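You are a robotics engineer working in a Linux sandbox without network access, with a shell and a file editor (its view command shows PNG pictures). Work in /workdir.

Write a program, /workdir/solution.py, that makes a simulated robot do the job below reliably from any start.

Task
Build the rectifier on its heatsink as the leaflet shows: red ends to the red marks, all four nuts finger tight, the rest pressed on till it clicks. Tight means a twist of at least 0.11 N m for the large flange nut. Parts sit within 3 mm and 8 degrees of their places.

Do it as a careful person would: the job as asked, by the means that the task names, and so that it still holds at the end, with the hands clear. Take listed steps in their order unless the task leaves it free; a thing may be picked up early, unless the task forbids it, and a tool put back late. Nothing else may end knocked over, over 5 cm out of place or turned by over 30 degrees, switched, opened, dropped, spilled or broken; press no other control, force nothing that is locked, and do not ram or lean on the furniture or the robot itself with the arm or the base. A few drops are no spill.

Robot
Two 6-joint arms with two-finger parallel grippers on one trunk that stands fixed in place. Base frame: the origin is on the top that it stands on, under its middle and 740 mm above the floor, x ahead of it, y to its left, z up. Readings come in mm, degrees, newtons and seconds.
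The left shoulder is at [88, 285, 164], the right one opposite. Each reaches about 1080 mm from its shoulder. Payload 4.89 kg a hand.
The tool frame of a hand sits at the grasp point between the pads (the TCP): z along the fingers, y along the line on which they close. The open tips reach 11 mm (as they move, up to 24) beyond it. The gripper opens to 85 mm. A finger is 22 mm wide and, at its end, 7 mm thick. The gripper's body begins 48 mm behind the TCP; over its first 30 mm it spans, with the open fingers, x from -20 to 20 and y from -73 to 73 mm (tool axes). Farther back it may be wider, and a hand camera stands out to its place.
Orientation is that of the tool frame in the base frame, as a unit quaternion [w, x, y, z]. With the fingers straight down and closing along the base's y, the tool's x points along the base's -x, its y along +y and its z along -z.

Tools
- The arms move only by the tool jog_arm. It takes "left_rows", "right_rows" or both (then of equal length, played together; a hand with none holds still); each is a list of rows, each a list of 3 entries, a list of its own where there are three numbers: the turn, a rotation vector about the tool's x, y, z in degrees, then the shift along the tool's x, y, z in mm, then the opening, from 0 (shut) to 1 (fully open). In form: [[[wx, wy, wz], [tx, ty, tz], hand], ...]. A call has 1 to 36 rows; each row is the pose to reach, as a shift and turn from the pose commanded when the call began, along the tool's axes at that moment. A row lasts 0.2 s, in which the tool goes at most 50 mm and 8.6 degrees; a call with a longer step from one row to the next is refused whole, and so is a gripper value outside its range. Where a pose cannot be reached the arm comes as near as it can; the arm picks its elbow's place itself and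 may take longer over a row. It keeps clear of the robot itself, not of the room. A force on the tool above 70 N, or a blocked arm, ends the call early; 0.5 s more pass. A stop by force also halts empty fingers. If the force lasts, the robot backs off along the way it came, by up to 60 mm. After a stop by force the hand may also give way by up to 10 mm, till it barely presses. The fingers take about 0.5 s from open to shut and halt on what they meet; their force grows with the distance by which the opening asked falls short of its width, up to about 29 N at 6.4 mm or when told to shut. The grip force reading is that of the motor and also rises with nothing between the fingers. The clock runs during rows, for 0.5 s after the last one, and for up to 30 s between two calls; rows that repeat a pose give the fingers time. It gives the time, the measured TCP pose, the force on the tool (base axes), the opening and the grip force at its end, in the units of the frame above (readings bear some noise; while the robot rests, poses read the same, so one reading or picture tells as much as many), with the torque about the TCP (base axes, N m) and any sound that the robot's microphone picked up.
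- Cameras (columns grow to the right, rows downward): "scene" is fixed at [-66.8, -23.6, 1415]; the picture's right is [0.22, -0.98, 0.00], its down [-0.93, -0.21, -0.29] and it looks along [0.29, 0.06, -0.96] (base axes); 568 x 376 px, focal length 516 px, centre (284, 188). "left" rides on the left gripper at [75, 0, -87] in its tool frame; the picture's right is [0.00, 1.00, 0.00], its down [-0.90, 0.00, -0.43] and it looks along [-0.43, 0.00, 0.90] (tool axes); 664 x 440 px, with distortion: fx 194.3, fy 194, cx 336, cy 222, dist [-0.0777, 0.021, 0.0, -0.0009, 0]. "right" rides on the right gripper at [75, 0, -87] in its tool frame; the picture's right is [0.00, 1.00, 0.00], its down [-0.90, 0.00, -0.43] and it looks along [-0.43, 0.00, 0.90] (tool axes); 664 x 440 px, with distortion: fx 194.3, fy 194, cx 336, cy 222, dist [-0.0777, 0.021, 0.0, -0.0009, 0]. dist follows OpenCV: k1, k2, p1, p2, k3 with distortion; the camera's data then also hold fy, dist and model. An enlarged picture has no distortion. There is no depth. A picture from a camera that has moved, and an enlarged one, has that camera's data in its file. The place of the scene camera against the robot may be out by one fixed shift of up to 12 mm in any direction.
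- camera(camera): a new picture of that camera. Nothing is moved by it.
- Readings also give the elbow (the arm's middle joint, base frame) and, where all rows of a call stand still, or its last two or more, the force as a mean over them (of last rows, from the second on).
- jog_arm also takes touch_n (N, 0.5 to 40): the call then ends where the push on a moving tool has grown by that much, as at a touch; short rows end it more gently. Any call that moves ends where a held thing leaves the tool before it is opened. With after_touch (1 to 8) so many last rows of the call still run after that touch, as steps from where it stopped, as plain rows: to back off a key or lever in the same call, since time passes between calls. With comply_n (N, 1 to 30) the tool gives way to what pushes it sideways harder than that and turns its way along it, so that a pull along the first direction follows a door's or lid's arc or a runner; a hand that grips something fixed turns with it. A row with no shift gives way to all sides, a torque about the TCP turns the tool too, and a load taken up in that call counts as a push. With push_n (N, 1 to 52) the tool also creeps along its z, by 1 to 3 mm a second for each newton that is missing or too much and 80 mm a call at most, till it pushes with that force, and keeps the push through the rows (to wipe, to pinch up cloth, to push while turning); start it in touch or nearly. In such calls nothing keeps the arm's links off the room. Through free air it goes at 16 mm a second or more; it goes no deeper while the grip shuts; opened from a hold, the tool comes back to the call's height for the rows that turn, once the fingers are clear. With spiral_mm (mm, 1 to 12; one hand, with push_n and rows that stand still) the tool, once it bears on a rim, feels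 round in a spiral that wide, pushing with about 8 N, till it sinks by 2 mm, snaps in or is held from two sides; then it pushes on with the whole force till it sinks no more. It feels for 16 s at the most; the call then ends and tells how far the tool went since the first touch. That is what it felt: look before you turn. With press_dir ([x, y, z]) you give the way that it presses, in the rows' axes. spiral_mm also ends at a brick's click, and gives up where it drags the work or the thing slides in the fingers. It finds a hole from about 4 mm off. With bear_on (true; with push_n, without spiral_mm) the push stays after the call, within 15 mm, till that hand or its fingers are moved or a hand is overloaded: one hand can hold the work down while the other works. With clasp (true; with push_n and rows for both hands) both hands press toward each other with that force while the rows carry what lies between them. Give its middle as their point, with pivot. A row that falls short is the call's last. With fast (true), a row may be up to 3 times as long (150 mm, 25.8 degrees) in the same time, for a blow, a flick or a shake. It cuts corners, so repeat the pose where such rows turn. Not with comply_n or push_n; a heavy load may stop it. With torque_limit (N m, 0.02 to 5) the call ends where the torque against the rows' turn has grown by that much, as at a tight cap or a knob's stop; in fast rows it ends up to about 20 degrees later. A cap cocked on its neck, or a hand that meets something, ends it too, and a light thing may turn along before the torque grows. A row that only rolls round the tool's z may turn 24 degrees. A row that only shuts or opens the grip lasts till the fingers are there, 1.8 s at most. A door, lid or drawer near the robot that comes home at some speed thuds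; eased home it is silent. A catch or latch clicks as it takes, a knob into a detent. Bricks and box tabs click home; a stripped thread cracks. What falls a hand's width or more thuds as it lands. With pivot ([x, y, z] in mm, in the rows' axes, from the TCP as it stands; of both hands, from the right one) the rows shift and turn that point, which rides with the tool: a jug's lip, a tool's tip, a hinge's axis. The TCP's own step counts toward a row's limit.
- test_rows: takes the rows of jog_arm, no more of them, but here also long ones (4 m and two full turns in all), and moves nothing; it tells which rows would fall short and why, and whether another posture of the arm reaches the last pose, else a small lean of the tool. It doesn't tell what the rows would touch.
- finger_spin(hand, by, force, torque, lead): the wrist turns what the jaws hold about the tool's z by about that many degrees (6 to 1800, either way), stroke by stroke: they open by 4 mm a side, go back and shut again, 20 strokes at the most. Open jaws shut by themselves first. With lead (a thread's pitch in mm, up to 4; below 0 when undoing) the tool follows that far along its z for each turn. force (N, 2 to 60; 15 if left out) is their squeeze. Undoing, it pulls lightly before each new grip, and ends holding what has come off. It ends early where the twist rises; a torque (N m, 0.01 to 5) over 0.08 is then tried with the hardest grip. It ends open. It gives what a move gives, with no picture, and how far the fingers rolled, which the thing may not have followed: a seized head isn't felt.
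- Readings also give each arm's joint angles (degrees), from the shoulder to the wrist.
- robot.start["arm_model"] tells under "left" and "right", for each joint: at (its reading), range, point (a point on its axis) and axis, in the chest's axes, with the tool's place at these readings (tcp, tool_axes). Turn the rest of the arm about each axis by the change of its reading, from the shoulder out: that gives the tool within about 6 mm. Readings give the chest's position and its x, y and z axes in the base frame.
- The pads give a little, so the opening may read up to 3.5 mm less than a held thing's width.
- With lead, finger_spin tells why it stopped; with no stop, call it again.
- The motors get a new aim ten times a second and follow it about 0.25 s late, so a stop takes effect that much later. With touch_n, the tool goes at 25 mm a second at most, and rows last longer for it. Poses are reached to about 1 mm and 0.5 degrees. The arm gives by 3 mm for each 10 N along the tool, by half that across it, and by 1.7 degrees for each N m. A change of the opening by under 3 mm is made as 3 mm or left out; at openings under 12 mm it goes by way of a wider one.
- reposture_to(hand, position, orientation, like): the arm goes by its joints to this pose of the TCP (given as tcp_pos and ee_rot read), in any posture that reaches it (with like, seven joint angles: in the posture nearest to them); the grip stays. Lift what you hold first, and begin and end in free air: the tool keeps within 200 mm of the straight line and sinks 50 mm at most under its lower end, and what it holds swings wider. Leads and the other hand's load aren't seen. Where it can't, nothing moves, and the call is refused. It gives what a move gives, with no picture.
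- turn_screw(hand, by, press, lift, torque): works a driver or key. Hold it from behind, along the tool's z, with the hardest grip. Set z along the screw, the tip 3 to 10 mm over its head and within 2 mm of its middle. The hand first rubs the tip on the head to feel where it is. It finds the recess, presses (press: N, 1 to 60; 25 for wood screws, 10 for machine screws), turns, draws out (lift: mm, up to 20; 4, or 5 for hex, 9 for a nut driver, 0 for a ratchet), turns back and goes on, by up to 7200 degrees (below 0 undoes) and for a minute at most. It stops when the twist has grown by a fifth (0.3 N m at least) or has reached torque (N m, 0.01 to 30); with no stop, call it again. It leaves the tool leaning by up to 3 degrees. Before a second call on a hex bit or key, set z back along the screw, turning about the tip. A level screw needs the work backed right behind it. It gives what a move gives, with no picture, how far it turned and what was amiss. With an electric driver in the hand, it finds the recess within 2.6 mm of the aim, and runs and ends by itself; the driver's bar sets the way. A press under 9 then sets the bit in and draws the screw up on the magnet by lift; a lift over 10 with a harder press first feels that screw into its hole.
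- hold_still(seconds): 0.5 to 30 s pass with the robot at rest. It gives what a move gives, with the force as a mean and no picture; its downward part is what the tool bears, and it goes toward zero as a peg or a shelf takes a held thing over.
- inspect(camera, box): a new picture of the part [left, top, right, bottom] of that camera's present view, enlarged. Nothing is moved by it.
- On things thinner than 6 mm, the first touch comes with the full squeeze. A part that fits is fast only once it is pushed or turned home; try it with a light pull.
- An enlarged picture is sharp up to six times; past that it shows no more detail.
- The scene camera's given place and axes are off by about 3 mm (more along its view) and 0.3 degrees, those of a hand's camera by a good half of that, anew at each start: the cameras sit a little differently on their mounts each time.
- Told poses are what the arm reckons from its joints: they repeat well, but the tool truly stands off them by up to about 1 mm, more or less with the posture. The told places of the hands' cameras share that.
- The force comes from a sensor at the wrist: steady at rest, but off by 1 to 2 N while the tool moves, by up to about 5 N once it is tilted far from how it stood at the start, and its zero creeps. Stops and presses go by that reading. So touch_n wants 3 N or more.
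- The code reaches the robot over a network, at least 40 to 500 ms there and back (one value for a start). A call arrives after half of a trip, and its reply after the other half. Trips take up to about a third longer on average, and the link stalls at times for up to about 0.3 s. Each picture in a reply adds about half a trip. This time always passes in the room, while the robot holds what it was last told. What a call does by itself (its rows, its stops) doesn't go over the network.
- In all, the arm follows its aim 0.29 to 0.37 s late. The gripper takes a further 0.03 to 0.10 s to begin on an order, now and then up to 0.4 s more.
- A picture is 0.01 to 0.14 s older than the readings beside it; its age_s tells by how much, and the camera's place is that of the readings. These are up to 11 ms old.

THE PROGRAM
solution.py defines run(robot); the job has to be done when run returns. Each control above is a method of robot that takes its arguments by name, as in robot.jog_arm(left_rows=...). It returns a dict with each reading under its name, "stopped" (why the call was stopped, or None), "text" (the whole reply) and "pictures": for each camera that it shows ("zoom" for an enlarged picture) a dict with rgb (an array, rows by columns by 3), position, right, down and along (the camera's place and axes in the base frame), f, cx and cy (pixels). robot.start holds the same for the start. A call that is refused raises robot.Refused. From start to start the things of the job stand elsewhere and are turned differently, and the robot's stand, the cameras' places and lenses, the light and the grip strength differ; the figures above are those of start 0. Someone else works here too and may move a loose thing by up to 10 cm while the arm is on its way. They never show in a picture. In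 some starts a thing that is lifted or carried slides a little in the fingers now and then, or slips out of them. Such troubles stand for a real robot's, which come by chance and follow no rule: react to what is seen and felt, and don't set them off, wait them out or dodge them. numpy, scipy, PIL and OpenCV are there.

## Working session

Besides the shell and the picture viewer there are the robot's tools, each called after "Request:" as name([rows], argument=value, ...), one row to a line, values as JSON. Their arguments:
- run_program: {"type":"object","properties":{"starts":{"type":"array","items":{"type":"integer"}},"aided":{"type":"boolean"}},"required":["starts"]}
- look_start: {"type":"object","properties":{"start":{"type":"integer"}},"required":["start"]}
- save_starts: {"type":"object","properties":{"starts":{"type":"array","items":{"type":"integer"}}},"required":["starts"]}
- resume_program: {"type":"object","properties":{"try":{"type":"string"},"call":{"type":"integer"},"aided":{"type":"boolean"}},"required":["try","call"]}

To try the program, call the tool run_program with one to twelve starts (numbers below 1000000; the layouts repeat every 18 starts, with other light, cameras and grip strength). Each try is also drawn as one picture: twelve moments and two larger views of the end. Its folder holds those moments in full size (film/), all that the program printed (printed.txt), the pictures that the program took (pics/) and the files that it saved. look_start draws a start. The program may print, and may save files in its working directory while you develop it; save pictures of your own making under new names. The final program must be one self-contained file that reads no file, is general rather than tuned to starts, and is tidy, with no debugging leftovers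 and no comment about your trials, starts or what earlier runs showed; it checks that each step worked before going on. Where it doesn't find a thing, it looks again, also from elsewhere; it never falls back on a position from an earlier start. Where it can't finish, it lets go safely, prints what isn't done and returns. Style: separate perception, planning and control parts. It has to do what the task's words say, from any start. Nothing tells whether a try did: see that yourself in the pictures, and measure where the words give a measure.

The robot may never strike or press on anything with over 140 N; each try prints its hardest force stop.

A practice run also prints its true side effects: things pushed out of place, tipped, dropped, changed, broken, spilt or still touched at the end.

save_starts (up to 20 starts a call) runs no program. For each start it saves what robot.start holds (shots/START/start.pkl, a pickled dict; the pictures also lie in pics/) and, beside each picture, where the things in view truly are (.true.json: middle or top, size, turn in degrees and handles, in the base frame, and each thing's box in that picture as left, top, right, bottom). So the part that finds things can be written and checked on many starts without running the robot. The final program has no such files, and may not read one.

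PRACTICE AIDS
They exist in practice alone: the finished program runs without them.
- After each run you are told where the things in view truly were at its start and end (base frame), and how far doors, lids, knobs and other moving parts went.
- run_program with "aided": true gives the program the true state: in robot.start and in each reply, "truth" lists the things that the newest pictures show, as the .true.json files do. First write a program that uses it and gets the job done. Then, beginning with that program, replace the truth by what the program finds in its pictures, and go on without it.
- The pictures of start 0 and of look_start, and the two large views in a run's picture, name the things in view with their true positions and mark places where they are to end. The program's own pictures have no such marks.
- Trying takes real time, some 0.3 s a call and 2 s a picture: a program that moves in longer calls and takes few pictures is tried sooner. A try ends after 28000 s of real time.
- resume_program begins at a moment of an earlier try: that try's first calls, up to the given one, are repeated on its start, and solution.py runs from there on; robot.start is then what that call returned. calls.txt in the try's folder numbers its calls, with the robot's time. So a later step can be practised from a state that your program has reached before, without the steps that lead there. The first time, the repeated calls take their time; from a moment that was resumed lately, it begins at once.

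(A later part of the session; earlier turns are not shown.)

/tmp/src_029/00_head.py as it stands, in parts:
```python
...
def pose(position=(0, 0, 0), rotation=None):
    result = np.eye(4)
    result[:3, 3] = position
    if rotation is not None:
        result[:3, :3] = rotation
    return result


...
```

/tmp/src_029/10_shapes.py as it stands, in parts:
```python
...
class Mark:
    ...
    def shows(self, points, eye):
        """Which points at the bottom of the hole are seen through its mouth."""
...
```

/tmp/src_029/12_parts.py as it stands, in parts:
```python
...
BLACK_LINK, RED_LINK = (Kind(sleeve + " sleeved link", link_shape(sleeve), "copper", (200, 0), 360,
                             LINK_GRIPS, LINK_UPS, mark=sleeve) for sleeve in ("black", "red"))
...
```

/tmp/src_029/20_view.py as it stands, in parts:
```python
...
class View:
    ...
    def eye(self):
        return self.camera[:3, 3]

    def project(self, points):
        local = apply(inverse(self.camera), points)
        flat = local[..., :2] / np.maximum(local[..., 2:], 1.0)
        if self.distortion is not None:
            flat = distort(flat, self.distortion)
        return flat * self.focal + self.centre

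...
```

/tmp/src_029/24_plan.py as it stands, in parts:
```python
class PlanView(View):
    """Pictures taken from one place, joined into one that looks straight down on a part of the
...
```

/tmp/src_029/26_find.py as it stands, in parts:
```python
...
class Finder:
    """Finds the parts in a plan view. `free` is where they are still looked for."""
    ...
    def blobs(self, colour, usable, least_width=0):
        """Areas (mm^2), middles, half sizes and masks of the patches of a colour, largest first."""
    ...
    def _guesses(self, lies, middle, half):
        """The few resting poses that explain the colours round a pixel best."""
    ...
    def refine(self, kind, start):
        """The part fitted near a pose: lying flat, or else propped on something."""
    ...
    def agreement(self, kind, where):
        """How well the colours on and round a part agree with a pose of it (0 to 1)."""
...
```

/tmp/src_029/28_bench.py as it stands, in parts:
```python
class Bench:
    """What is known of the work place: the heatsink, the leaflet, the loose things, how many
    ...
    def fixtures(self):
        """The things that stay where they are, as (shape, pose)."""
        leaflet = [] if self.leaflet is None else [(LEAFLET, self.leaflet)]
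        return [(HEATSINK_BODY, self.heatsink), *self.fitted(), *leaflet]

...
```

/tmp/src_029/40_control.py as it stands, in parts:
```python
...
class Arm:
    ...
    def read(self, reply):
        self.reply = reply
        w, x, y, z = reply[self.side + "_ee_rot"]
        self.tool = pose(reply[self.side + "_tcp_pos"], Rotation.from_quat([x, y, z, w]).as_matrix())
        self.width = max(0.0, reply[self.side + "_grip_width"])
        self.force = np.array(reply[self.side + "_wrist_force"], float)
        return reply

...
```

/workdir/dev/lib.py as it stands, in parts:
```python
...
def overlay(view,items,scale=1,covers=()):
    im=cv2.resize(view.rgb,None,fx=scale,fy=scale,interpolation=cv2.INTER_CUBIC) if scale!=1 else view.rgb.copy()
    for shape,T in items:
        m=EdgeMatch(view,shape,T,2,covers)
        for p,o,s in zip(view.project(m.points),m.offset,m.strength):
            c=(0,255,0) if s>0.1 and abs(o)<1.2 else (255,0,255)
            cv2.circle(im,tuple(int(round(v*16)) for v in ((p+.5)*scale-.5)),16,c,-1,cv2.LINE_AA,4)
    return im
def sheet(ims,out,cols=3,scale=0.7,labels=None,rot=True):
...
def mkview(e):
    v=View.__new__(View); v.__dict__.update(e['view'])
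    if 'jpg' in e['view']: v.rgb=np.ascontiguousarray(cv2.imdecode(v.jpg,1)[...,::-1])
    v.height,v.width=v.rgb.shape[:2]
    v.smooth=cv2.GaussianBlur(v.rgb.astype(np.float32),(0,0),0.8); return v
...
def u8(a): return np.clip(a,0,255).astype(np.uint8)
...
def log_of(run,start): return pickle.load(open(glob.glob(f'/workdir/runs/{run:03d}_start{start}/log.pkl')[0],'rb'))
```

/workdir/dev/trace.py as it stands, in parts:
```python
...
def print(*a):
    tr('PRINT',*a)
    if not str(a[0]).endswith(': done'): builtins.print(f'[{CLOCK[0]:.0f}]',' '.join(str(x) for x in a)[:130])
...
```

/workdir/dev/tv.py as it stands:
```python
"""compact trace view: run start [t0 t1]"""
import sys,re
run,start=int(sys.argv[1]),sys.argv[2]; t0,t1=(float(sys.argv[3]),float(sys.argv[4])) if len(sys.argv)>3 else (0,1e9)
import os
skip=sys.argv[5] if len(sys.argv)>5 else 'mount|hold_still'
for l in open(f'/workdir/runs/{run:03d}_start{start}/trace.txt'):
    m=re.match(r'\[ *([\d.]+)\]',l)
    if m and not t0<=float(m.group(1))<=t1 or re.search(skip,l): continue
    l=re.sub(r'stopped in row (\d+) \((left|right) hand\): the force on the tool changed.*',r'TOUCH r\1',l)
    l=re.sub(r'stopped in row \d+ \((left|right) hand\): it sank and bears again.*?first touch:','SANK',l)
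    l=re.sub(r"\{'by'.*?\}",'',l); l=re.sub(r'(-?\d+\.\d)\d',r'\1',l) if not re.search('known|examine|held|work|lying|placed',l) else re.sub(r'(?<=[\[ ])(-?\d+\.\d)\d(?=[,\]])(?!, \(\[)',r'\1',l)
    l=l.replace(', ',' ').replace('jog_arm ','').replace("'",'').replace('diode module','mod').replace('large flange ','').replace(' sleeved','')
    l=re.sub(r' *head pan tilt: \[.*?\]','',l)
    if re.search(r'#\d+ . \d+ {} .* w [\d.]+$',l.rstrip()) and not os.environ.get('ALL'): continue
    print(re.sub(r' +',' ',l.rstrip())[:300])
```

```bash
cd /workdir; cat src/12_parts.py; sed -n 1,60p src/34_moves.py
```

```text
def module_shape():
    solids = [block((-17, 17), (-47, 47), (0, 5), None),
              block((-17, 17), (-33, 33), (5, 25), "black", 2.0),
              block((-17.1, 17.1), (-33.4, -30.6), (12, 24.2), "red", 0.6)]
    holes = []
    for side in (-1, 1):
        solids += [block((-10.9, 10.9), (side * 11.1, side * 28.9), (25, 25.8), "brass"),
                   turned([(4, 25.8), (4, 34.6), (3.05, 36.5)], "brass", 0, side * 20, 16),
                   block((side * 16.5, side * 17.05), (-16.2, 24.2), (8.5, 21), None)]
        holes.append(Mark(circle(2.85, 0, side * 41, 16), 5, depth=5))
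    return Shape(solids, holes, 2.0)


def link_shape(sleeve):
    tab = [(67 + x * thick, y * wide, z) for x in (-1, 1) for y in (-1, 1)
           for thick, wide, z in ((1.5, 10, 18), (1.5, 10, 40.3), (0.3, 8.6, 42.3))]
    return Shape([block((-70, 45), (-10, 10), (0, 3), "copper"),
                  block((45, 63.5), (-10.4, 10.4), (0.4, 3.2), sleeve),
                  block((63.5, 70.5), (-12, 12), (0.4, 18), sleeve, 1.0),
                  block((44, 68.5), (-10, 10), (0, 0.3), "copper", drawn=False),
                  Solid(tab, "copper")],
                 [Mark(circle(4.55, x, 0, 20), z, "hole", 3, facing)
                  for x in LINK_HOLES for z, facing in ((3, 1), (0, -1))], 2.0)


def capacitor_shape():
    foot = [(x * (7 - cut), y * (15.5 - cut), z) for x in (-1, 1) for y in (-1, 1)
            for cut, z in ((1.0, 0), (0, 1.3), (0, 9))]
    return Shape([Solid(foot, "yellow"), block((-7, 7), (-15.5, 15.5), (7, 25.8), "yellow", 2.0)],
                 spacing=1.2)


def switch_shape():
    return Shape([turned([(6.85, 0), (8, 1.2), (8, 6.8)], None),
                  turned([(8, 6.8), (8, 17.8), (7, 19)], "white"),
                  turned([(2.55, 19), (2.55, 19.3)], "red", sides=16)],
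                 [Mark(circle(radius), 0, colour, facing=-1, drawn=False)
                  for radius, colour in ((6.8, "white"), (2.5, "blank"))], 1.2)


def nut_shape():
    return Shape([turned([(8.8, 0), (8.8, 1.1), (6.4, 2.4)], "steel"),
                  turned([(7.52, 1.5), (7.52, 11)], "steel", sides=6)],
                 [Mark(circle(4.15, sides=16), 11, "hole"),
                  Mark(circle(4.15, sides=16), 0, "hole", facing=-1)], 1.0)


def boot_shape():
    return Shape([block((-6, 6), (-13.8, 13.8), (0, 24.5), "red"),
                  block((-6, 6), (-13.9, 13.9), (24.5, 27.5), "red", 0.8)], spacing=1.2)


def sensor_shape():
    clips = [block((-6, 6), (side * 13.5, side * 17.5), (15, 17), "white") for side in (-1, 1)]
    return Shape([block((-11, 11), (-19, 19), (0, 15), "blue")] + clips,
                 [Mark(oblong(3.6, 20.6), 15, "hole")], 1.2)


def heatsink_shape():
    """In its frame z = 0 is the top face, and the red marks lie toward -y."""
    solids = [block((-99.1, 99.1), (-64.1, 64.1), (-4, 0), None),
              block((-88.55, -67.45), (-55.05, -16.95), (0, 8), None),
              block((66, 90), (23, 47), (0, 6), None)]
    marks = [Mark(oblong(14.4, 31.4, -78, -36), 8, depth=8), Mark(circle(8.2, 78, 35), 6, depth=6)]
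    for x in (-36, 36):
        marks += [Mark(oblong(24, 8, x, -57), 0.05, "red"), Mark(oblong(31, 70, x), 0.05)]
        solids += [turned([(2.6, 0), (2.6, 8), (1.05, 11)], None, x, y, 8) for y in (-41, 41)]
    return Shape(solids, marks, 2.5)


def rest_shape():
    return Shape([block((-51, -39), (-50, 50), (0, 14), "wood"),
                  block((39, 51), (-50, 50), (0, 14), "wood"),
                  block((-39, 39), (-12, 12), (0, 4), "wood")], spacing=3.0)


FULL_OPENING = 85.0


def tip_reach(width):
    """How far the finger tips reach beyond the TCP at an opening."""
    return 25.0 - 57.15 * (1 - math.sqrt(1 - ((width / 2 - 5.6) / 57.15) ** 2))


def pads_shape(width):
    """The two finger pads at an opening, in the tool's frame."""
    tip, inner = tip_reach(width), width / 2 + 0.1
    outline = ((11, tip - 37.3), (11, tip - 3.4), (8.4, tip))
    return Shape([Solid([(k * x, side * (inner + y), z) for x, z in outline for k in (-1, 1)
                         for y in layer], None)
                  for side in (-1, 1) for layer in ((0, 1.56), (1.56, 6.6))], spacing=1.2)


@functools.lru_cache(maxsize=None)
def hand_shape(width):
    """The whole gripper with its camera at an opening, in the tool's frame."""
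    tip, inner = tip_reach(width), width / 2
    solids = [block((-20, 20), (-42, 42), (-105, -48), None),
              block((-56, 38), (-38, 38), (-150, -82), None),
              block((38, 98), (-21, 21), (-126, -84), None)]
    for side in (-1, 1):
        linkage = ((12, inner, tip - 38), (12, inner + 16, tip - 38), (13, inner + 32, tip - 43),
                   (19.5, 63 + width / 8, tip - 92), (19.5, 7, -80), (19.5, inner, tip - 48))
        solids += [block((-11, 11), (side * inner, side * (inner + 6.7)), (tip - 38, tip), None),
                   block((-8, 8), (side * (inner + 6), side * (inner + 13.5)), (tip - 38, tip - 6), None),
                   Solid([(k * x, side * y, z) for x, y, z in linkage for k in (-1, 1)], None)]
    return Shape(solids, spacing=5.0)


class Grip:
    """Where a part can be pinched: the line of closing, the width there, and the patch for the
    pads, given by its middle, half its length and half its height. They `cover` that much of it."""

    def __init__(self, axis, width, middle, half_length, half_height, cover=0.28):
        self.axis, self.width, self.middle, self.cover = unit(axis), width, np.array(middle, float), cover
        self.up = X if self.axis[2] else Z
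        steps = np.array(list(itertools.product(np.linspace(-1, 1, 7), repeat=2)))
        self.patch = self.middle + steps @ [half_length * np.cross(self.up, self.axis), half_height * self.up]


def round_grips(width, height, half_height, cover):
    return tuple(Grip(turn(Z * angle) @ X, width, (0, 0, height), 4.0, half_height, cover)
                 for angle in range(0, 180, 30))


class Kind:
    """A kind of part, found by a patch of its `colour` of some least area and width. `period` is
    the turn about its z after which it looks the same (0: any), `ups` are the directions in its
    frame that can point up when it lies on the bench. The best grips come first. `mark` is a
    colour that tells it from its like, or its top from its bottom."""

    def __init__(self, name, shape, colour, least_patch, period, grips=(), ups=(Z,), count=1, mark=None):
        self.name, self.shape, self.colour, self.period = name, shape, colour, period
        self.least_area, self.least_width = least_patch
        self.grips, self.ups, self.count, self.mark = grips, ups, count, mark
        self.round = period < 90
        self.unsteady = colour == "copper"

    def yaws(self, up, fineness):
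        """Turns about the vertical that differ for a lie: the larger the part, the more of them."""
        span = (self.period or 1) if abs(up[2]) > 0.99 else 360
        return np.arange(0, span, min(15, fineness / self.shape.radius))


LINK_HOLES = (-54.0, 18.0)
LINK_GRIPS = (Grip(X, 3.0, (67, 0, 30), 8, 10), Grip(Y, 24.0, (67, 0, 10), 3, 7),
              Grip(Z, 3.0, (0, 0, 1.5), 7, 8))
LINK_UPS = (Z, unit((0.018, 1, 0)), unit((0.018, -1, 0)), unit((0.28, 0, -1)))
BOX_UPS = (Z, X, Y, -Z)

MODULE = Kind("diode module", module_shape(), "black", (200, 4), 360,
              (Grip(X, 34.0, (0, 0, 15), 8, 8), Grip(Y, 66.4, (0, 0, 17), 8, 6),
               Grip(X, 34.0, (0, 16, 15), 8, 8), Grip(X, 34.0, (0, -16, 15), 8, 8),
               Grip(X, 34.0, (0, 0, 5), 8, 5)),
              (Z, X, -X, unit((0.69, 0, -0.72)), unit((-0.69, 0, -0.72))), count=2)
CAPACITOR = Kind("snubber capacitor", capacitor_shape(), "yellow", (120, 0), 180,
                 (Grip(Y, 31.0, (0, 0, 17.5), 5, 6.5), Grip(X, 14.0, (0, 0, 17.5), 8, 6.5),
                  Grip(Z, 25.8, (0, 0, 12.9), 11, 5)), BOX_UPS)
SWITCH = Kind("thermal switch", switch_shape(), "white", (50, 0), 0,
              (*round_grips(16.0, 13.2, 4.5, 0.55), Grip(Z, 19.3, (0, 0, 9.6), 5, 5)), (Z, X, -Z),
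              mark="red")
BLACK_LINK, RED_LINK = (Kind(sleeve + " sleeved link", link_shape(sleeve), "copper", (200, 0), 360,
                             LINK_GRIPS, LINK_UPS, mark=sleeve) for sleeve in ("black", "red"))
NUT = Kind("large flange nut", nut_shape(), "steel", (40, 0), 60,
           (*round_grips(15.0, 7.2, 3.6, 0.6), *round_grips(17.6, 0.5, 5.0, 0.85),
            Grip(Z, 11.0, (0, 0, 5.5), 6, 6, 0.5)),
           (Z, unit((1, 0, -0.14)), unit((0, 1, -0.23)), -Z), count=4)
BOOT = Kind("terminal boot", boot_shape(), "red", (120, 0), 180,
            (Grip(Y, 27.6, (0, 0, 16), 5, 8), Grip(X, 12.0, (0, 0, 16), 8, 8),
             Grip(Z, 27.5, (0, 0, 13.7), 10, 4)), BOX_UPS)
SENSOR = Kind("current sensor", sensor_shape(), "blue", (120, 0), 180,
              (Grip(Y, 38.0, (0, 0, 8.5), 8, 6), Grip(X, 22.0, (0, 0, 8.5), 8, 6),
               Grip(Z, 15.0, (0, 0, 7.5), 8, 8)), BOX_UPS)
LINK_REST = Kind("link rest", rest_shape(), "wood", (500, 0), 180)
KINDS = (BLACK_LINK, RED_LINK, MODULE, LINK_REST, CAPACITOR, SENSOR, BOOT, SWITCH, NUT)

HEATSINK = heatsink_shape()
HEATSINK_TOP = 46.0
HEATSINK_BODY = Shape([block((-106, 106), (-75, 75), (-HEATSINK_TOP, -22), None),
                       block((-100, 100), (-65, 65), (-22, 0), None)] + HEATSINK.solids[1:],
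                      spacing=6.0)
LEAFLET_WIDTH = 420.0
LEAFLET = Shape([Solid([(x * LEAFLET_WIDTH / 2, y, z) for x in (-1, 1)
                        for y, z in ((0, 0), (153, 265), (193, 0))], None)], spacing=20.0)
PAD_TOP, LINK_THICKNESS, COLLAR_TOP, STUD_TOP, PITCH = 25.8, 3.0, 18.0, 36.5, 1.25


class Step:
    """One part to fit: its place in the heatsink's frame, how it is made fast there, and how far
    above that place it first meets the work. `press` is the height of the face to press on."""

    def __init__(self, name, kind, place, fastening, entry, press=None):
        self.name, self.kind, self.place = name, kind, place
        self.fastening, self.entry, self.press = fastening, entry, press


RED_PLACE, BLACK_PLACE = pose((18, -20, PAD_TOP)), pose((-18, 20, PAD_TOP), turn(Z * 180))
ON_TAB, NUT_SEAT = pose((67, 0, COLLAR_TOP)), PAD_TOP + LINK_THICKNESS
STEPS = (Step("first diode module", MODULE, pose((36, 0, 0)), "click", 11.0, 25.0),
         Step("second diode module", MODULE, pose((-36, 0, 0)), "click", 11.0, 25.0),
         Step("snubber capacitor", CAPACITOR, pose((-78, -36, 0)), "click", 8.0, 25.8),
         Step("thermal switch", SWITCH, pose((78, 35, 0)), "click", 6.0, 19.3),
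         Step("red link", RED_LINK, RED_PLACE, "lay", STUD_TOP - PAD_TOP),
         Step("black link", BLACK_LINK, BLACK_PLACE, "lay", STUD_TOP - PAD_TOP),
         *(Step(f"nut {number}", NUT, pose((x, y, NUT_SEAT)), "screw", STUD_TOP - NUT_SEAT)
           for number, (x, y) in enumerate(((36, -20), (-36, 20), (-36, -20), (36, 20)), 1)),
         Step("terminal boot", BOOT, RED_PLACE @ ON_TAB, "click", 24.3, 27.5),
         Step("current sensor", SENSOR, BLACK_PLACE @ ON_TAB, "click", 24.3, 15.0))


@functools.lru_cache(maxsize=None)
def assembly_shape(count):
    """The heatsink with the parts of the first steps, but for the nuts, whose turn is unknown."""
    solids, marks = list(HEATSINK.solids), list(HEATSINK.marks)
    for step in STEPS[:count]:
        if step.kind is not NUT:
            solids += [solid.placed(step.place) for solid in step.kind.shape.solids]
            marks += [mark.placed(step.place) for mark in step.kind.shape.marks]
    return Shape(solids, marks, 2.0)


GREATEST_LEAN = 52.0
LEAST_ROOM, LEAST_GAP = 6.0, 2.0
SPIN_ROLLS = (0, 50, 100, 150)


class Hold:
    """A way to hold a part: the tool's pose in the part's frame."""

    def __init__(self, kind, grip, tool, cost=0.0):
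        self.kind, self.grip, self.tool, self.cost = kind, grip, tool, cost
        self.load = load_spheres(kind.shape, inverse(tool))
        self.tips = apply(tool, [(x, y * (grip.width / 2 + 12), tip_reach(grip.width) - back)
                                 for x, back in PAD_CORNERS for y in (-1, 1)])

    def tip_height(self, where):
        """How far the finger tips are above the level that the part rests on."""
        return apply(where, self.tips)[:, 2].min() - apply(where, self.kind.shape.hull)[:, 2].min()


PAD_CORNERS = ((-11, 3.4), (-8.4, 0), (8.4, 0), (11, 3.4))


def grip_rotation(grip, sign, slant):
    """The tool's orientation in a part's frame, slanted about the closing line."""
    closing = sign * grip.axis
    return np.array([np.cross(grip.up, closing), closing, -grip.up]).T @ turn(Y * slant)


@functools.lru_cache(maxsize=None)
def holds(kind, grip, sign, slant):
    """The holds of one orientation in which the pads cover enough and nothing else touches."""
    rotation, found = grip_rotation(grip, sign, slant), []
    across, _, along = ((grip.patch - grip.middle) @ rotation).T
    hand = hand_shape(math.ceil(grip.width + 1))
    for shift in (0, -4, 4, -8, 8):
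        for depth in along.max() + 0.05 - np.arange(0, 16, 1.5):
            cover = np.mean((np.abs(across - shift) < 10.5) & (along < depth))
            tool = pose(grip.middle + rotation @ (shift, 0, depth - tip_reach(grip.width)), rotation)
            if cover > grip.cover and shape_gap(hand, tool, kind.shape, np.eye(4), 1.0) > 0:
                found.append(Hold(kind, grip, tool, 3 * (1 - cover) + abs(shift) / 8))
    return sorted(found, key=lambda hold: hold.cost)


def settled(kind, up):
    """The direction that points up once a part, let go on the bench, has tipped over to rest."""
    planes = ConvexHull(kind.shape.hull - kind.shape.centroid).equations
    for _ in range(12):
        up = -planes[np.argmax(planes[:, :3] @ up / planes[:, 3]), :3]
    return up


def release_up(kind, lie, up):
    """The direction, from a lie toward another direction, from which a part still tips safely
    into that lie. To let it go like that spares the hand a steep lean."""
    axis, tilt = unit(np.cross(lie, up)), 0
    while tilt < 70 and abs(settled(kind, turn(axis * (tilt + 5)) @ lie)[2] - lie[2]) < 0.3:
        tilt += 5
    return turn(axis * max(0.0, tilt - max(10, tilt / 4))) @ lie
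```

```bash
cd /workdir; cat src/27_search.py src/27_measure.py; python3 dev/tv.py 29 124 590 715 | cut -c1-230 | grep -v known; python3 dev/tv.py 29 124 0 90 | cut -c1-200 | grep "plan view"
```

```text
def edge_field(rgb):
    """For each pixel the direction of its edge, as a vector at twice the angle, up to 1 long."""
    dx, dy = (cv2.Sobel(rgb, -1, k, 1 - k) / 4 for k in (1, 0))
    field = np.dstack([(dy * dy - dx * dx).sum(2), -2 * (dx * dy).sum(2)])
    size = np.linalg.norm(field, axis=2)
    strength = ramp(np.sqrt(size) / (rgb.mean(2) + 40), 0.03, 0.2)
    return field * (strength / (size + 1e-6))[..., None]


def drawn_edges(view, shape, where):
    """The pixels of a shape's visible edges, and their directions as in an edge field."""
    index = shape.visible(apply(inverse(where), view.eye))
    points = apply(where, shape.points[index])
    pixels = view.project(points)
    x, y = unit(view.project(points + 0.2 * shape.tangents[index] @ where[:3, :3].T) - pixels).T
    return pixels, np.c_[x * x - y * y, 2 * x * y]


def all_ups(kind):
    """Directions in a part's frame, evenly spread, but for those that its symmetry repeats."""
    for slope in np.radians(np.arange(0, 181, 22.5)):
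        count = max(1, round((kind.period or 1) / 25 * math.sin(slope)))
        for angle in np.arange(count) * kind.period / count:
            yield turn(Z * angle) @ (math.sin(slope), 0, math.cos(slope))


class Search:
    """Looks in one picture for a part that may lie in any pose near a spot: leaning on something,
    or on the work. What the work itself shows in the picture does not count for it."""

    def __init__(self, view, spheres, bench, kind, spot, reach):
        self.view, self.bench, self.kind, self.height = view, bench, kind, spot[2]
        self.colours = sorted({solid.colour for solid in kind.shape.solids} - {None})
        shrink = max(1, round(kind.shape.radius ** 0.6 / 3.2))
        growth = view.eye[2] / (view.eye[2] - spot[2])
        middle = view.on_level(view.project(spot), 0.0)[:2]
        half = (reach + kind.shape.radius) * growth + 10
        fine, self.plan = (PlanView([view], middle - half, middle + half, 0.5 * growth * k)
                           for k in (1, shrink))
        finder = Finder(fine, spheres, bench.fixtures())
        new_edges, new_colours = self._unexplained(finder)
        field = edge_field(cv2.GaussianBlur(fine.rgb, (0, 0), 0.5 * shrink)) * new_edges[..., None]
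        layers = [*cv2.split(field), *((2 * finder.maps[c] - 1) * new_colours for c in self.colours)]
        self.layers = [cv2.resize(np.float32(layer), self.plan.rgb.shape[1::-1],
                                  interpolation=cv2.INTER_AREA) for layer in layers]
        self.layers[:2] = [cv2.GaussianBlur(layer, (0, 0), 0.7) for layer in self.layers[:2]]

    def _unexplained(self, finder):
        """Where edges, and where colours, cannot be those of the work or of a known part."""
        bench, plan, work = self.bench, finder.plan, assembly_shape(self.bench.done)
        edges = np.ones(finder.open.shape, np.uint8)
        colours = finder.free | (finder.maps["white"] < 0.5)
        masks, _ = stencils(work, bench.heatsink, plan.project, edges.shape)
        for colour, mask in masks.items():
            colours &= ~grown(mask, 3) | (finder.maps[colour] < 0.3)
        for column, row in drawn_edges(plan, work, bench.heatsink)[0].round().astype(int):
            cv2.circle(edges, (column, row), 3, 0, -1)
        others = np.zeros_like(edges)
        for thing in bench.loose:
            if thing.kind is not LINK_REST and thing.quality > CLEAR_FIND:
                fill(others, plan.project(thing.hull), 1)
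        for shape, where in bench.fitted_nuts():
            fill(others, plan.project(apply(where, shape.hull)), 1)
        new = finder.open & ~grown(others, 1)
        return (edges > 0) & new, colours & new

    def _pattern(self, where, size):
        """The layers as the part would show in them, round its middle."""
        shape, plan = self.kind.shape, self.plan
        corner = plan.project(apply(where, shape.middle)).round() - size
        pixels, directions = drawn_edges(plan, shape, where)
        edges = np.zeros((2 * size + 1, 2 * size + 1, 2), np.float32)
        column, row = np.clip((pixels - corner).round().astype(int), 0, 2 * size).T
        edges[row, column] = directions
        masks, whole = stencils(shape, where, lambda p: plan.project(p) - corner, edges.shape[:2])
        return np.float32([*cv2.split(edges / max(1, edges.any(2).sum()) ** 0.7),
                           *(0.15 * masks[colour] / whole.sum() ** 0.7 for colour in self.colours)])

    def _size(self, point):
        return math.ceil(1.1 * self.kind.shape.radius * self.plan.scale(point)) + 2

    def support(self, where):
        """How much of the edges and colours the part explains at a pose, and how well the colour
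        of its telling mark agrees (-1 to 1)."""
        middle = apply(where, self.kind.shape.middle)
        patterns, centre = self._pattern(where, self._size(middle)), tuple(self.plan.project(middle).round())
        gains = np.array([(cv2.getRectSubPix(layer, pattern.shape, centre) * pattern).sum()
                          for layer, pattern in zip(self.layers, patterns)])
        shares = dict(zip(self.colours, gains[2:] / (patterns[2:].sum((1, 2)) + 0.01)))
        return gains.sum(), shares.get(self.kind.mark, 0.0)

    def _matches(self):
        """For every orientation the greatest gain, and the pixel that gives it."""
        shape, below = self.kind.shape, np.r_[self.plan.eye[:2], self.height]
        size = self._size(below)
        for up in all_ups(self.kind):
            rotation = resting(self.kind, up, 0, below)[:3, :3]
            upright = self._pattern(pose(below - rotation @ shape.middle, rotation), size)
            for yaw in self.kind.yaws(up, 500):
                spin = cv2.getRotationMatrix2D((size, size), yaw, 1)
                patterns = [cv2.warpAffine(pattern, spin, pattern.shape) for pattern in upright]
                c, s = math.cos(math.radians(2 * yaw)), math.sin(math.radians(2 * yaw))
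                patterns[:2] = c * patterns[0] + s * patterns[1], c * patterns[1] - s * patterns[0]
                gains = sum(cv2.matchTemplate(layer, pattern, cv2.TM_CCORR)
                            for layer, pattern in zip(self.layers, patterns))
                _, gain, _, corner = cv2.minMaxLoc(gains)
                yield gain, np.add(corner, size), turn(Z * yaw) @ rotation

    def guesses(self, count=10):
        """The poses that explain most, no two of them alike."""
        apart, chosen = 0.5 * self._size(self.height * Z), []
        for _, pixel, rotation in sorted(self._matches(), key=lambda match: -match[0]):
            near = [other for spot, other in chosen if np.linalg.norm(spot - pixel) < apart]
            if len(near) < 0.7 * count and all(np.linalg.norm(turn_vector(rotation @ other.T)) > 20
                                               for other in near):
                chosen.append((pixel, rotation))
            if len(chosen) == count:
                break
        return [self._lowered(pixel, rotation) for pixel, rotation in chosen]

    def _lowered(self, pixel, rotation):
        """The pose of the part on a line of sight at which it meets the bench or the work."""
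        shape, sight = self.kind.shape, unit(self.plan.ray(pixel))
        rotation = turn(np.degrees(np.cross(-Z, sight))) @ rotation
        for height in np.arange(130 + shape.radius / 2, 0, -2.0):
            where = pose(self.plan.on_level(pixel, height) - rotation @ shape.middle, rotation)
            if self.bench.overlap(shape, where) > 1.5:
                break
        return where


def fit_stray(views, shape, start, covers):
    """The fit of a shape in any pose: to the first picture, along its line of sight to where the
    second bears it out best, and then to both."""
    free = spread((5, 5, 5), (12, 12, 12))
    reaches = reaches_for(views[0], start[:3, 3], shape.radius ** 0.5)
    where = fit_pose(views[:1], shape, start, free, reaches, covers).pose
    sight = unit(apply(where, shape.middle) - views[0].eye)
    where = max((shifted(where, sight * depth) for depth in np.arange(-21, 22, 3.0)),
                key=lambda there: EdgeMatch(views[1], shape, there, 3).weights(3).sum())
    return fit_pose(views, shape, where, free, FINE_REACHES[1:], covers)


def fit_resting(views, kind, where, covers):
    """The fit of a part that rests on the bench near a pose."""
    fit = fit_pose(views, kind.shape, laid_down(kind, where, views[0]), spread((3, 3, 1), (0.3, 0.3, 8)),
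                   FINE_REACHES, covers)
    fit.pose = shifted(fit.pose, -Z * apply(fit.pose, kind.shape.hull)[:, 2].min())
    return fit


def find_stray(searches):
    """The part that two searches from different places agree on, or None. It is unlikely to lean
    where there is nothing to lean on."""
    bench, kind, best, most = searches[0].bench, searches[0].kind, None, 0.8
    views, work = [search.view for search in searches], bench.cover()

    def covers(view):
        return hand_cover(view) + work

    for search, order in zip(searches, (views, views[::-1])):
        for guess in search.guesses():
            free = fit_stray(order, kind.shape, guess, covers)
            propped = any(shape_gap(kind.shape, free.pose, *other, 5.0) < 4 for other in bench.obstacles())
            fits = [(free, 1.0 if propped else 0.7)]
            if free.share > 0.4 and apply(free.pose, kind.shape.hull)[:, 2].min() < 8:
                fits.append((fit_resting(order, kind, free.pose, covers), 1.1))
            for fit, odds in fits:
                if fit.share > 0.55 and bench.overlap(kind.shape, fit.pose) < 5:
                    gain, marked = np.mean([other.support(fit.pose) for other in searches], 0)
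                    if odds * fit.share * gain > most and marked > -0.4:
                        best, most = Thing(kind, fit.pose, 0.95, stray=True), odds * fit.share * gain
    return best


def examine(view, thing, kinds, tumbled, spheres, fixtures):
    """The part of one of these kinds that a close picture shows where a thing is expected, or None."""
    corners = view.on_level(view.project(thing.hull), 0.0)[:, :2]
    plan = PlanView([view], corners.min(0) - 40, corners.max(0) + 40,
                    max(0.2, (np.ptp(corners, axis=0).max() + 80) / 500))
    finder = Finder(plan, spheres, fixtures)
    found = [finder.refine(thing.kind, thing.pose), *finder.parts(kinds, tumbled)]
    near = [other for other in found if np.linalg.norm(other.middle - thing.middle) < thing.kind.shape.radius + 15]
    best = max(near, key=lambda other: other.quality + 0.04 * (other.pose[2, 2] > 0.9))
    return best if best.quality > LEAST_FIND + 0.05 else None


def fit_lying(view, thing, work):
    """The fit of a loose part whose pose is nearly known; the work may hide some of it."""
    rise, tilt = (1.0, 1.0) if thing.stray or thing.kind.unsteady else (0.3, 0.2)
    information = spread((1.5, 1.5, rise), (tilt, tilt, 2.0 if thing.kind.period or thing.stray else 0.01))
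    return fit_pose([view], thing.kind.shape, thing.pose, information,
                    reaches_for(view, thing.middle, 2.5), lambda view: hand_cover(view) + work)


def fit_held(view, kind, held):
    """The fit of a part between the fingers. It may have slid or turned in the plane of the pads."""
    expected, axes = view.tool @ held, view.tool[:3, :3]
    pivot = apply(view.tool, Z * 18)
    reaches = reaches_for(view, pivot, 2.0)
    steady = fit_pose([view], kind.shape, expected, spread((0.8, 0.5, 0.6), (0.5, 0.7, 0.5), axes),
                      reaches, hand_cover)
    if steady.share > 0.7:
        return steady
    loose, best = spread((3, 0.5, 3), (1, 8, 0.7), axes), steady
    for swing in (0, 12, 24, 36, 48, 60, 75, 90):
        fits = [fit_pose([view], kind.shape, nudged(expected, np.r_[axes @ (x, 0, z), axes[:, 1] * angle], pivot),
                         loose, reaches, hand_cover)
                for x in (0, -4, 4) for z in (0, 4, 9) for angle in {swing, -swing}]
        best = max(best, *fits, key=lambda fit: fit.share)
        if swing and best.share > 0.52:
            break
    return best if best.share > steady.share + 0.1 else steady


def fit_work(view, done, heatsink, covers, distance):
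    """The fit of the heatsink with the parts on it, known to within a distance."""
    return fit_pose([view], assembly_shape(done), heatsink,
                    spread((distance / 2, distance / 2, 0.4), (0.1, 0.1, distance / 6)),
                    reaches_for(view, heatsink[:3, 3], distance), lambda view: hand_cover(view) + covers)


def align(view, bench):
    """Corrects the place of a picture's camera by the work, where enough of that shows in it."""
    fit = fit_work(view, bench.done, bench.heatsink, bench.fitted_nuts(), 4.0)
    if fit.share > 0.35 and fit.count > 500:
        view.mount = inverse(view.told) @ bench.heatsink @ inverse(fit.pose) @ view.camera


def fit_placed(view, kind, place, others):
    """The fit of a part that should sit in its place."""
    yaw = {0: 0.01, 60: 20.0}.get(kind.period, 1.5)
    starts = [place]
    if kind is NUT:
        starts = [place @ pose(Z * rise, turn(Z * angle)) for angle in (0, 20, 40) for rise in (0, 3, 6.5)]
    return max((fit_pose([view], kind.shape, start, spread((0.8, 0.8, 1.5), (1, 1, yaw)),
                         reaches_for(view, place[:3, 3], 2.5), lambda view: hand_cover(view) + others)
                for start in starts), key=lambda fit: fit.share)


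[ 597.1] plan view 266 left [165.3 5.0 389.9] 0 [-84. 206.] [436. 447.] 2
[ 597.1] move red link red link [279.4 346.9 6.1] right park 0 grip 1 open 40 cost 13.8 lean 13 [401.2 -80.7 25.8]
[ 611.0] examine 269 red link [279.4 346.9 6.1] None
[ 617.5] work 270 0.0 0 ([0.0 0.0 0.0] [0.0 0.0 0.0]) [315.5 125.0 46.0]
[ 620.0] work 271 0.0 0 ([0.0 0.0 0.0] [0.0 0.0 0.0]) [315.5 125.0 46.0]
[ 620.0] SEARCH [270 271] red link [279.4 346.9 6.1] None
[ 620.0] == attempt red link after call 406
[ 652.6] plan view 272 right [165.2 124.9 390.2] 0 [116. 206.] [436. 506.] 4
[ 659.2] plan view 277 right [165.5 245.1 389.8] 0 [116. 206.] [436. 506.] 4
[ 659.2] move red link red link [298.2 299.1 34.9] right park 0 grip 1 open 31 cost 22.3 lean 33 [414.9 -74.3 -0.4]
[ 670.8] examine 282 red link [298.2 299.1 34.9] (0.81 ([-1.6 -1.3 4.3] [-0.3 0.3 0.5]) up [-0.2 0.1 0.9])
[ 678.0] work 283 0.74 362 ([-0.8 -0.1 -0.0] [-0.0 -0.0 -0.5]) [314.7 124.8 46.0]
[ 680.4] work 284 0.85 257 ([-0.8 -0.1 -0.1] [-0.0 -0.0 -0.4]) [314.7 124.8 45.9]
[ 680.4] SEARCH [283 284] red link [298.2 299.1 34.9] ([296.2 297.4 40.9] up [-0.2 0.1 0.9])
[ 680.4] == attempt red link after call 424
[ 680.4] PRINT red link: no way to take the red link
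[ 680.4] == attempt red link after call 424
[ 713.0] plan view 285 right [275.9 124.8 389.5] 0 [136. 166.] [456. 466.] 4
[ 21.7] plan view 3 right [275.5 -40.6 390.4] 0 [ 60. -420.] [540. 420.] 6
[ 31.5] plan view 10 right [275.0 126.9 390.4] 0 [ -6. -335.] [577. 607.] 12
[ 49.1] plan view 23 right [275.4 246.0 389.8] 180 [ -85. -295.] [597. 766.] 12
[ 82.0] plan view 39 left [385.4 485.5 390.2] -90 [-83. 45.] [758. 767.] 12
```

```bash
cd /workdir; cat > dev/q7.py <<'E'
exec(open('/workdir/dev/lib.py').read())
run,start=int(sys.argv[1]),int(sys.argv[2]); L=log_of(run,start); spot=np.array([float(a) for a in sys.argv[3:6]]); ims=[]; labels=[]
for i,e in enumerate(L):
  for name,d in e['calls']:
    if name!='plan' or d['H'] is None or len(ims)>=int(sys.argv[6]): continue
    vs=[mkview(x) for x in L[i:i+d['n']]]; plan=PlanView(vs,d['low'],d['high'],0.7)
    b=Bench(d['H']); b.done=d['done']; F=Finder(plan,d['spheres'],b.fixtures())
    if not F.shows(spot[None])[0]: continue
    lies=[(k,u) for k in (BLACK_LINK,RED_LINK) for u in k.ups]; px=plan.project(spot); out=[]; items=[]
    for area,middle,half,mask in itertools.islice(F.blobs('copper',F.free,0),6):
        if np.linalg.norm(middle-px)*plan.pixel_size<80 and area>200:
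            ts=[F.refine(k,w) for k,w in F._guesses(lies,middle,half)]; t=max(ts,key=lambda t:t.quality)
            out.append((round(area),t.kind.name[:3],round(t.quality,2),round(F.agreement(t.kind,t.pose),2),t.middle.round(),t.pose[2,:3].round(2))); items.append((t.kind.shape,t.pose))
    print(i,plan.eye.round(),out,flush=True)
    im=overlay(plan,items[:1]); c=px.round().astype(int); im=cv2.copyMakeBorder(im,200,200,200,200,0); cm=cv2.copyMakeBorder(u8(np.dstack([F.maps['copper']*255*F.free,F.maps['wood']*255,F.free*80])),200,200,200,200,0)
    ims.append(np.hstack([x[c[1]+50:c[1]+350,c[0]+75:c[0]+325] for x in (im,cm)])); labels.append(i)
sheet(ims,'a.png',cols=3,scale=0.75,labels=labels,rot=False)
E
python3 dev/q7.py 29 124 296 297 20 12
```

```text
10 [200. 126. 475.] [(3538, 'red', 0.44, 0.33, array([301., 300.,  27.]), array([-0.07,  0.17,  0.98]))]
23 [351. 246. 474.] [(2836, 'red', 0.65, 0.58, array([296., 305.,  21.]), array([ 0., -0.,  1.]))]
39 [385. 559. 477.] [(2377, 'red', 0.79, 0.8, array([293., 294.,  31.]), array([-0.23,  0.15,  0.96]))]
61 [200. 245. 474.] [(2811, 'red', 0.69, 0.65, array([295., 305.,  29.]), array([-0.02,  0.19,  0.98])), (293, 'bla', 0.47, 0.42, array([319., 270.,   6.]), array([ 0.18, -0.12, -0.98]))]
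87 [311. 124. 474.] [(3065, 'red', 0.54, 0.41, array([292., 310.,   2.]), array([ 0.27,  0.  , -0.96]))]
94 [ 90. 123. 474.] [(3178, 'red', 0.62, 0.63, array([296., 307.,  32.]), array([-0.  ,  0.21,  0.98])), (276, 'bla', 0.22, 0.39, array([326., 262.,  21.]), array([-0.,  0.,  1.]))]
107 [201.   4. 474.] [(3984, 'red', 0.4, 0.32, array([289., 324.,  26.]), array([0.02, 0.29, 0.96]))]
120 [241. 245. 474.] [(2968, 'red', 0.62, 0.61, array([295., 306.,  33.]), array([0.06, 0.15, 0.99])), (221, 'bla', 0.43, 0.38, array([326., 260.,   2.]), array([ 0.27, -0.  , -0.96]))]
178 [  92. -115.  477.] [(3754, 'bla', 0.61, 0.61, array([279., 347.,   7.]), array([ 0.32,  0.22, -0.92]))]
187 [ 167. -188.  477.] [(2035, 'bla', 0.0, 0.0, array([293., 316.,   2.]), array([ 0.27,  0.  , -0.96]))]
197 [238. 247. 477.] [(3038, 'red', 0.63, 0.64, array([293., 309.,  32.]), array([0.07, 0.15, 0.99]))]
224 [ 240. -114.  477.] [(3859, 'red', 0.51, 0.43, array([272., 364.,  24.]), array([-0.1 , -0.32,  0.94]))]Traceback (most recent call last):
    typemode, rawmode, color_modes = _fromarray_typemap[typekey]
                                     ~~~~~~~~~~~~~~~~~~^^^^^^^^^
KeyError: ((1, 1, 3), '<f4')

The above exception was the direct cause of the following exception:

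Traceback (most recent call last):
  File "/workdir/dev/q7.py", line 17, in <module>
    sheet(ims,'a.png',cols=3,scale=0.75,labels=labels,rot=False)
    ~~~~~^^^^^^^^^^^^^^^^^^^^^^^^^^^^^^^^^^^^^^^^^^^^^^^^^^^^^^^
  File "<string>", line 19, in sheet
TypeError: Cannot handle this data type: (1, 1, 3), <f4
```

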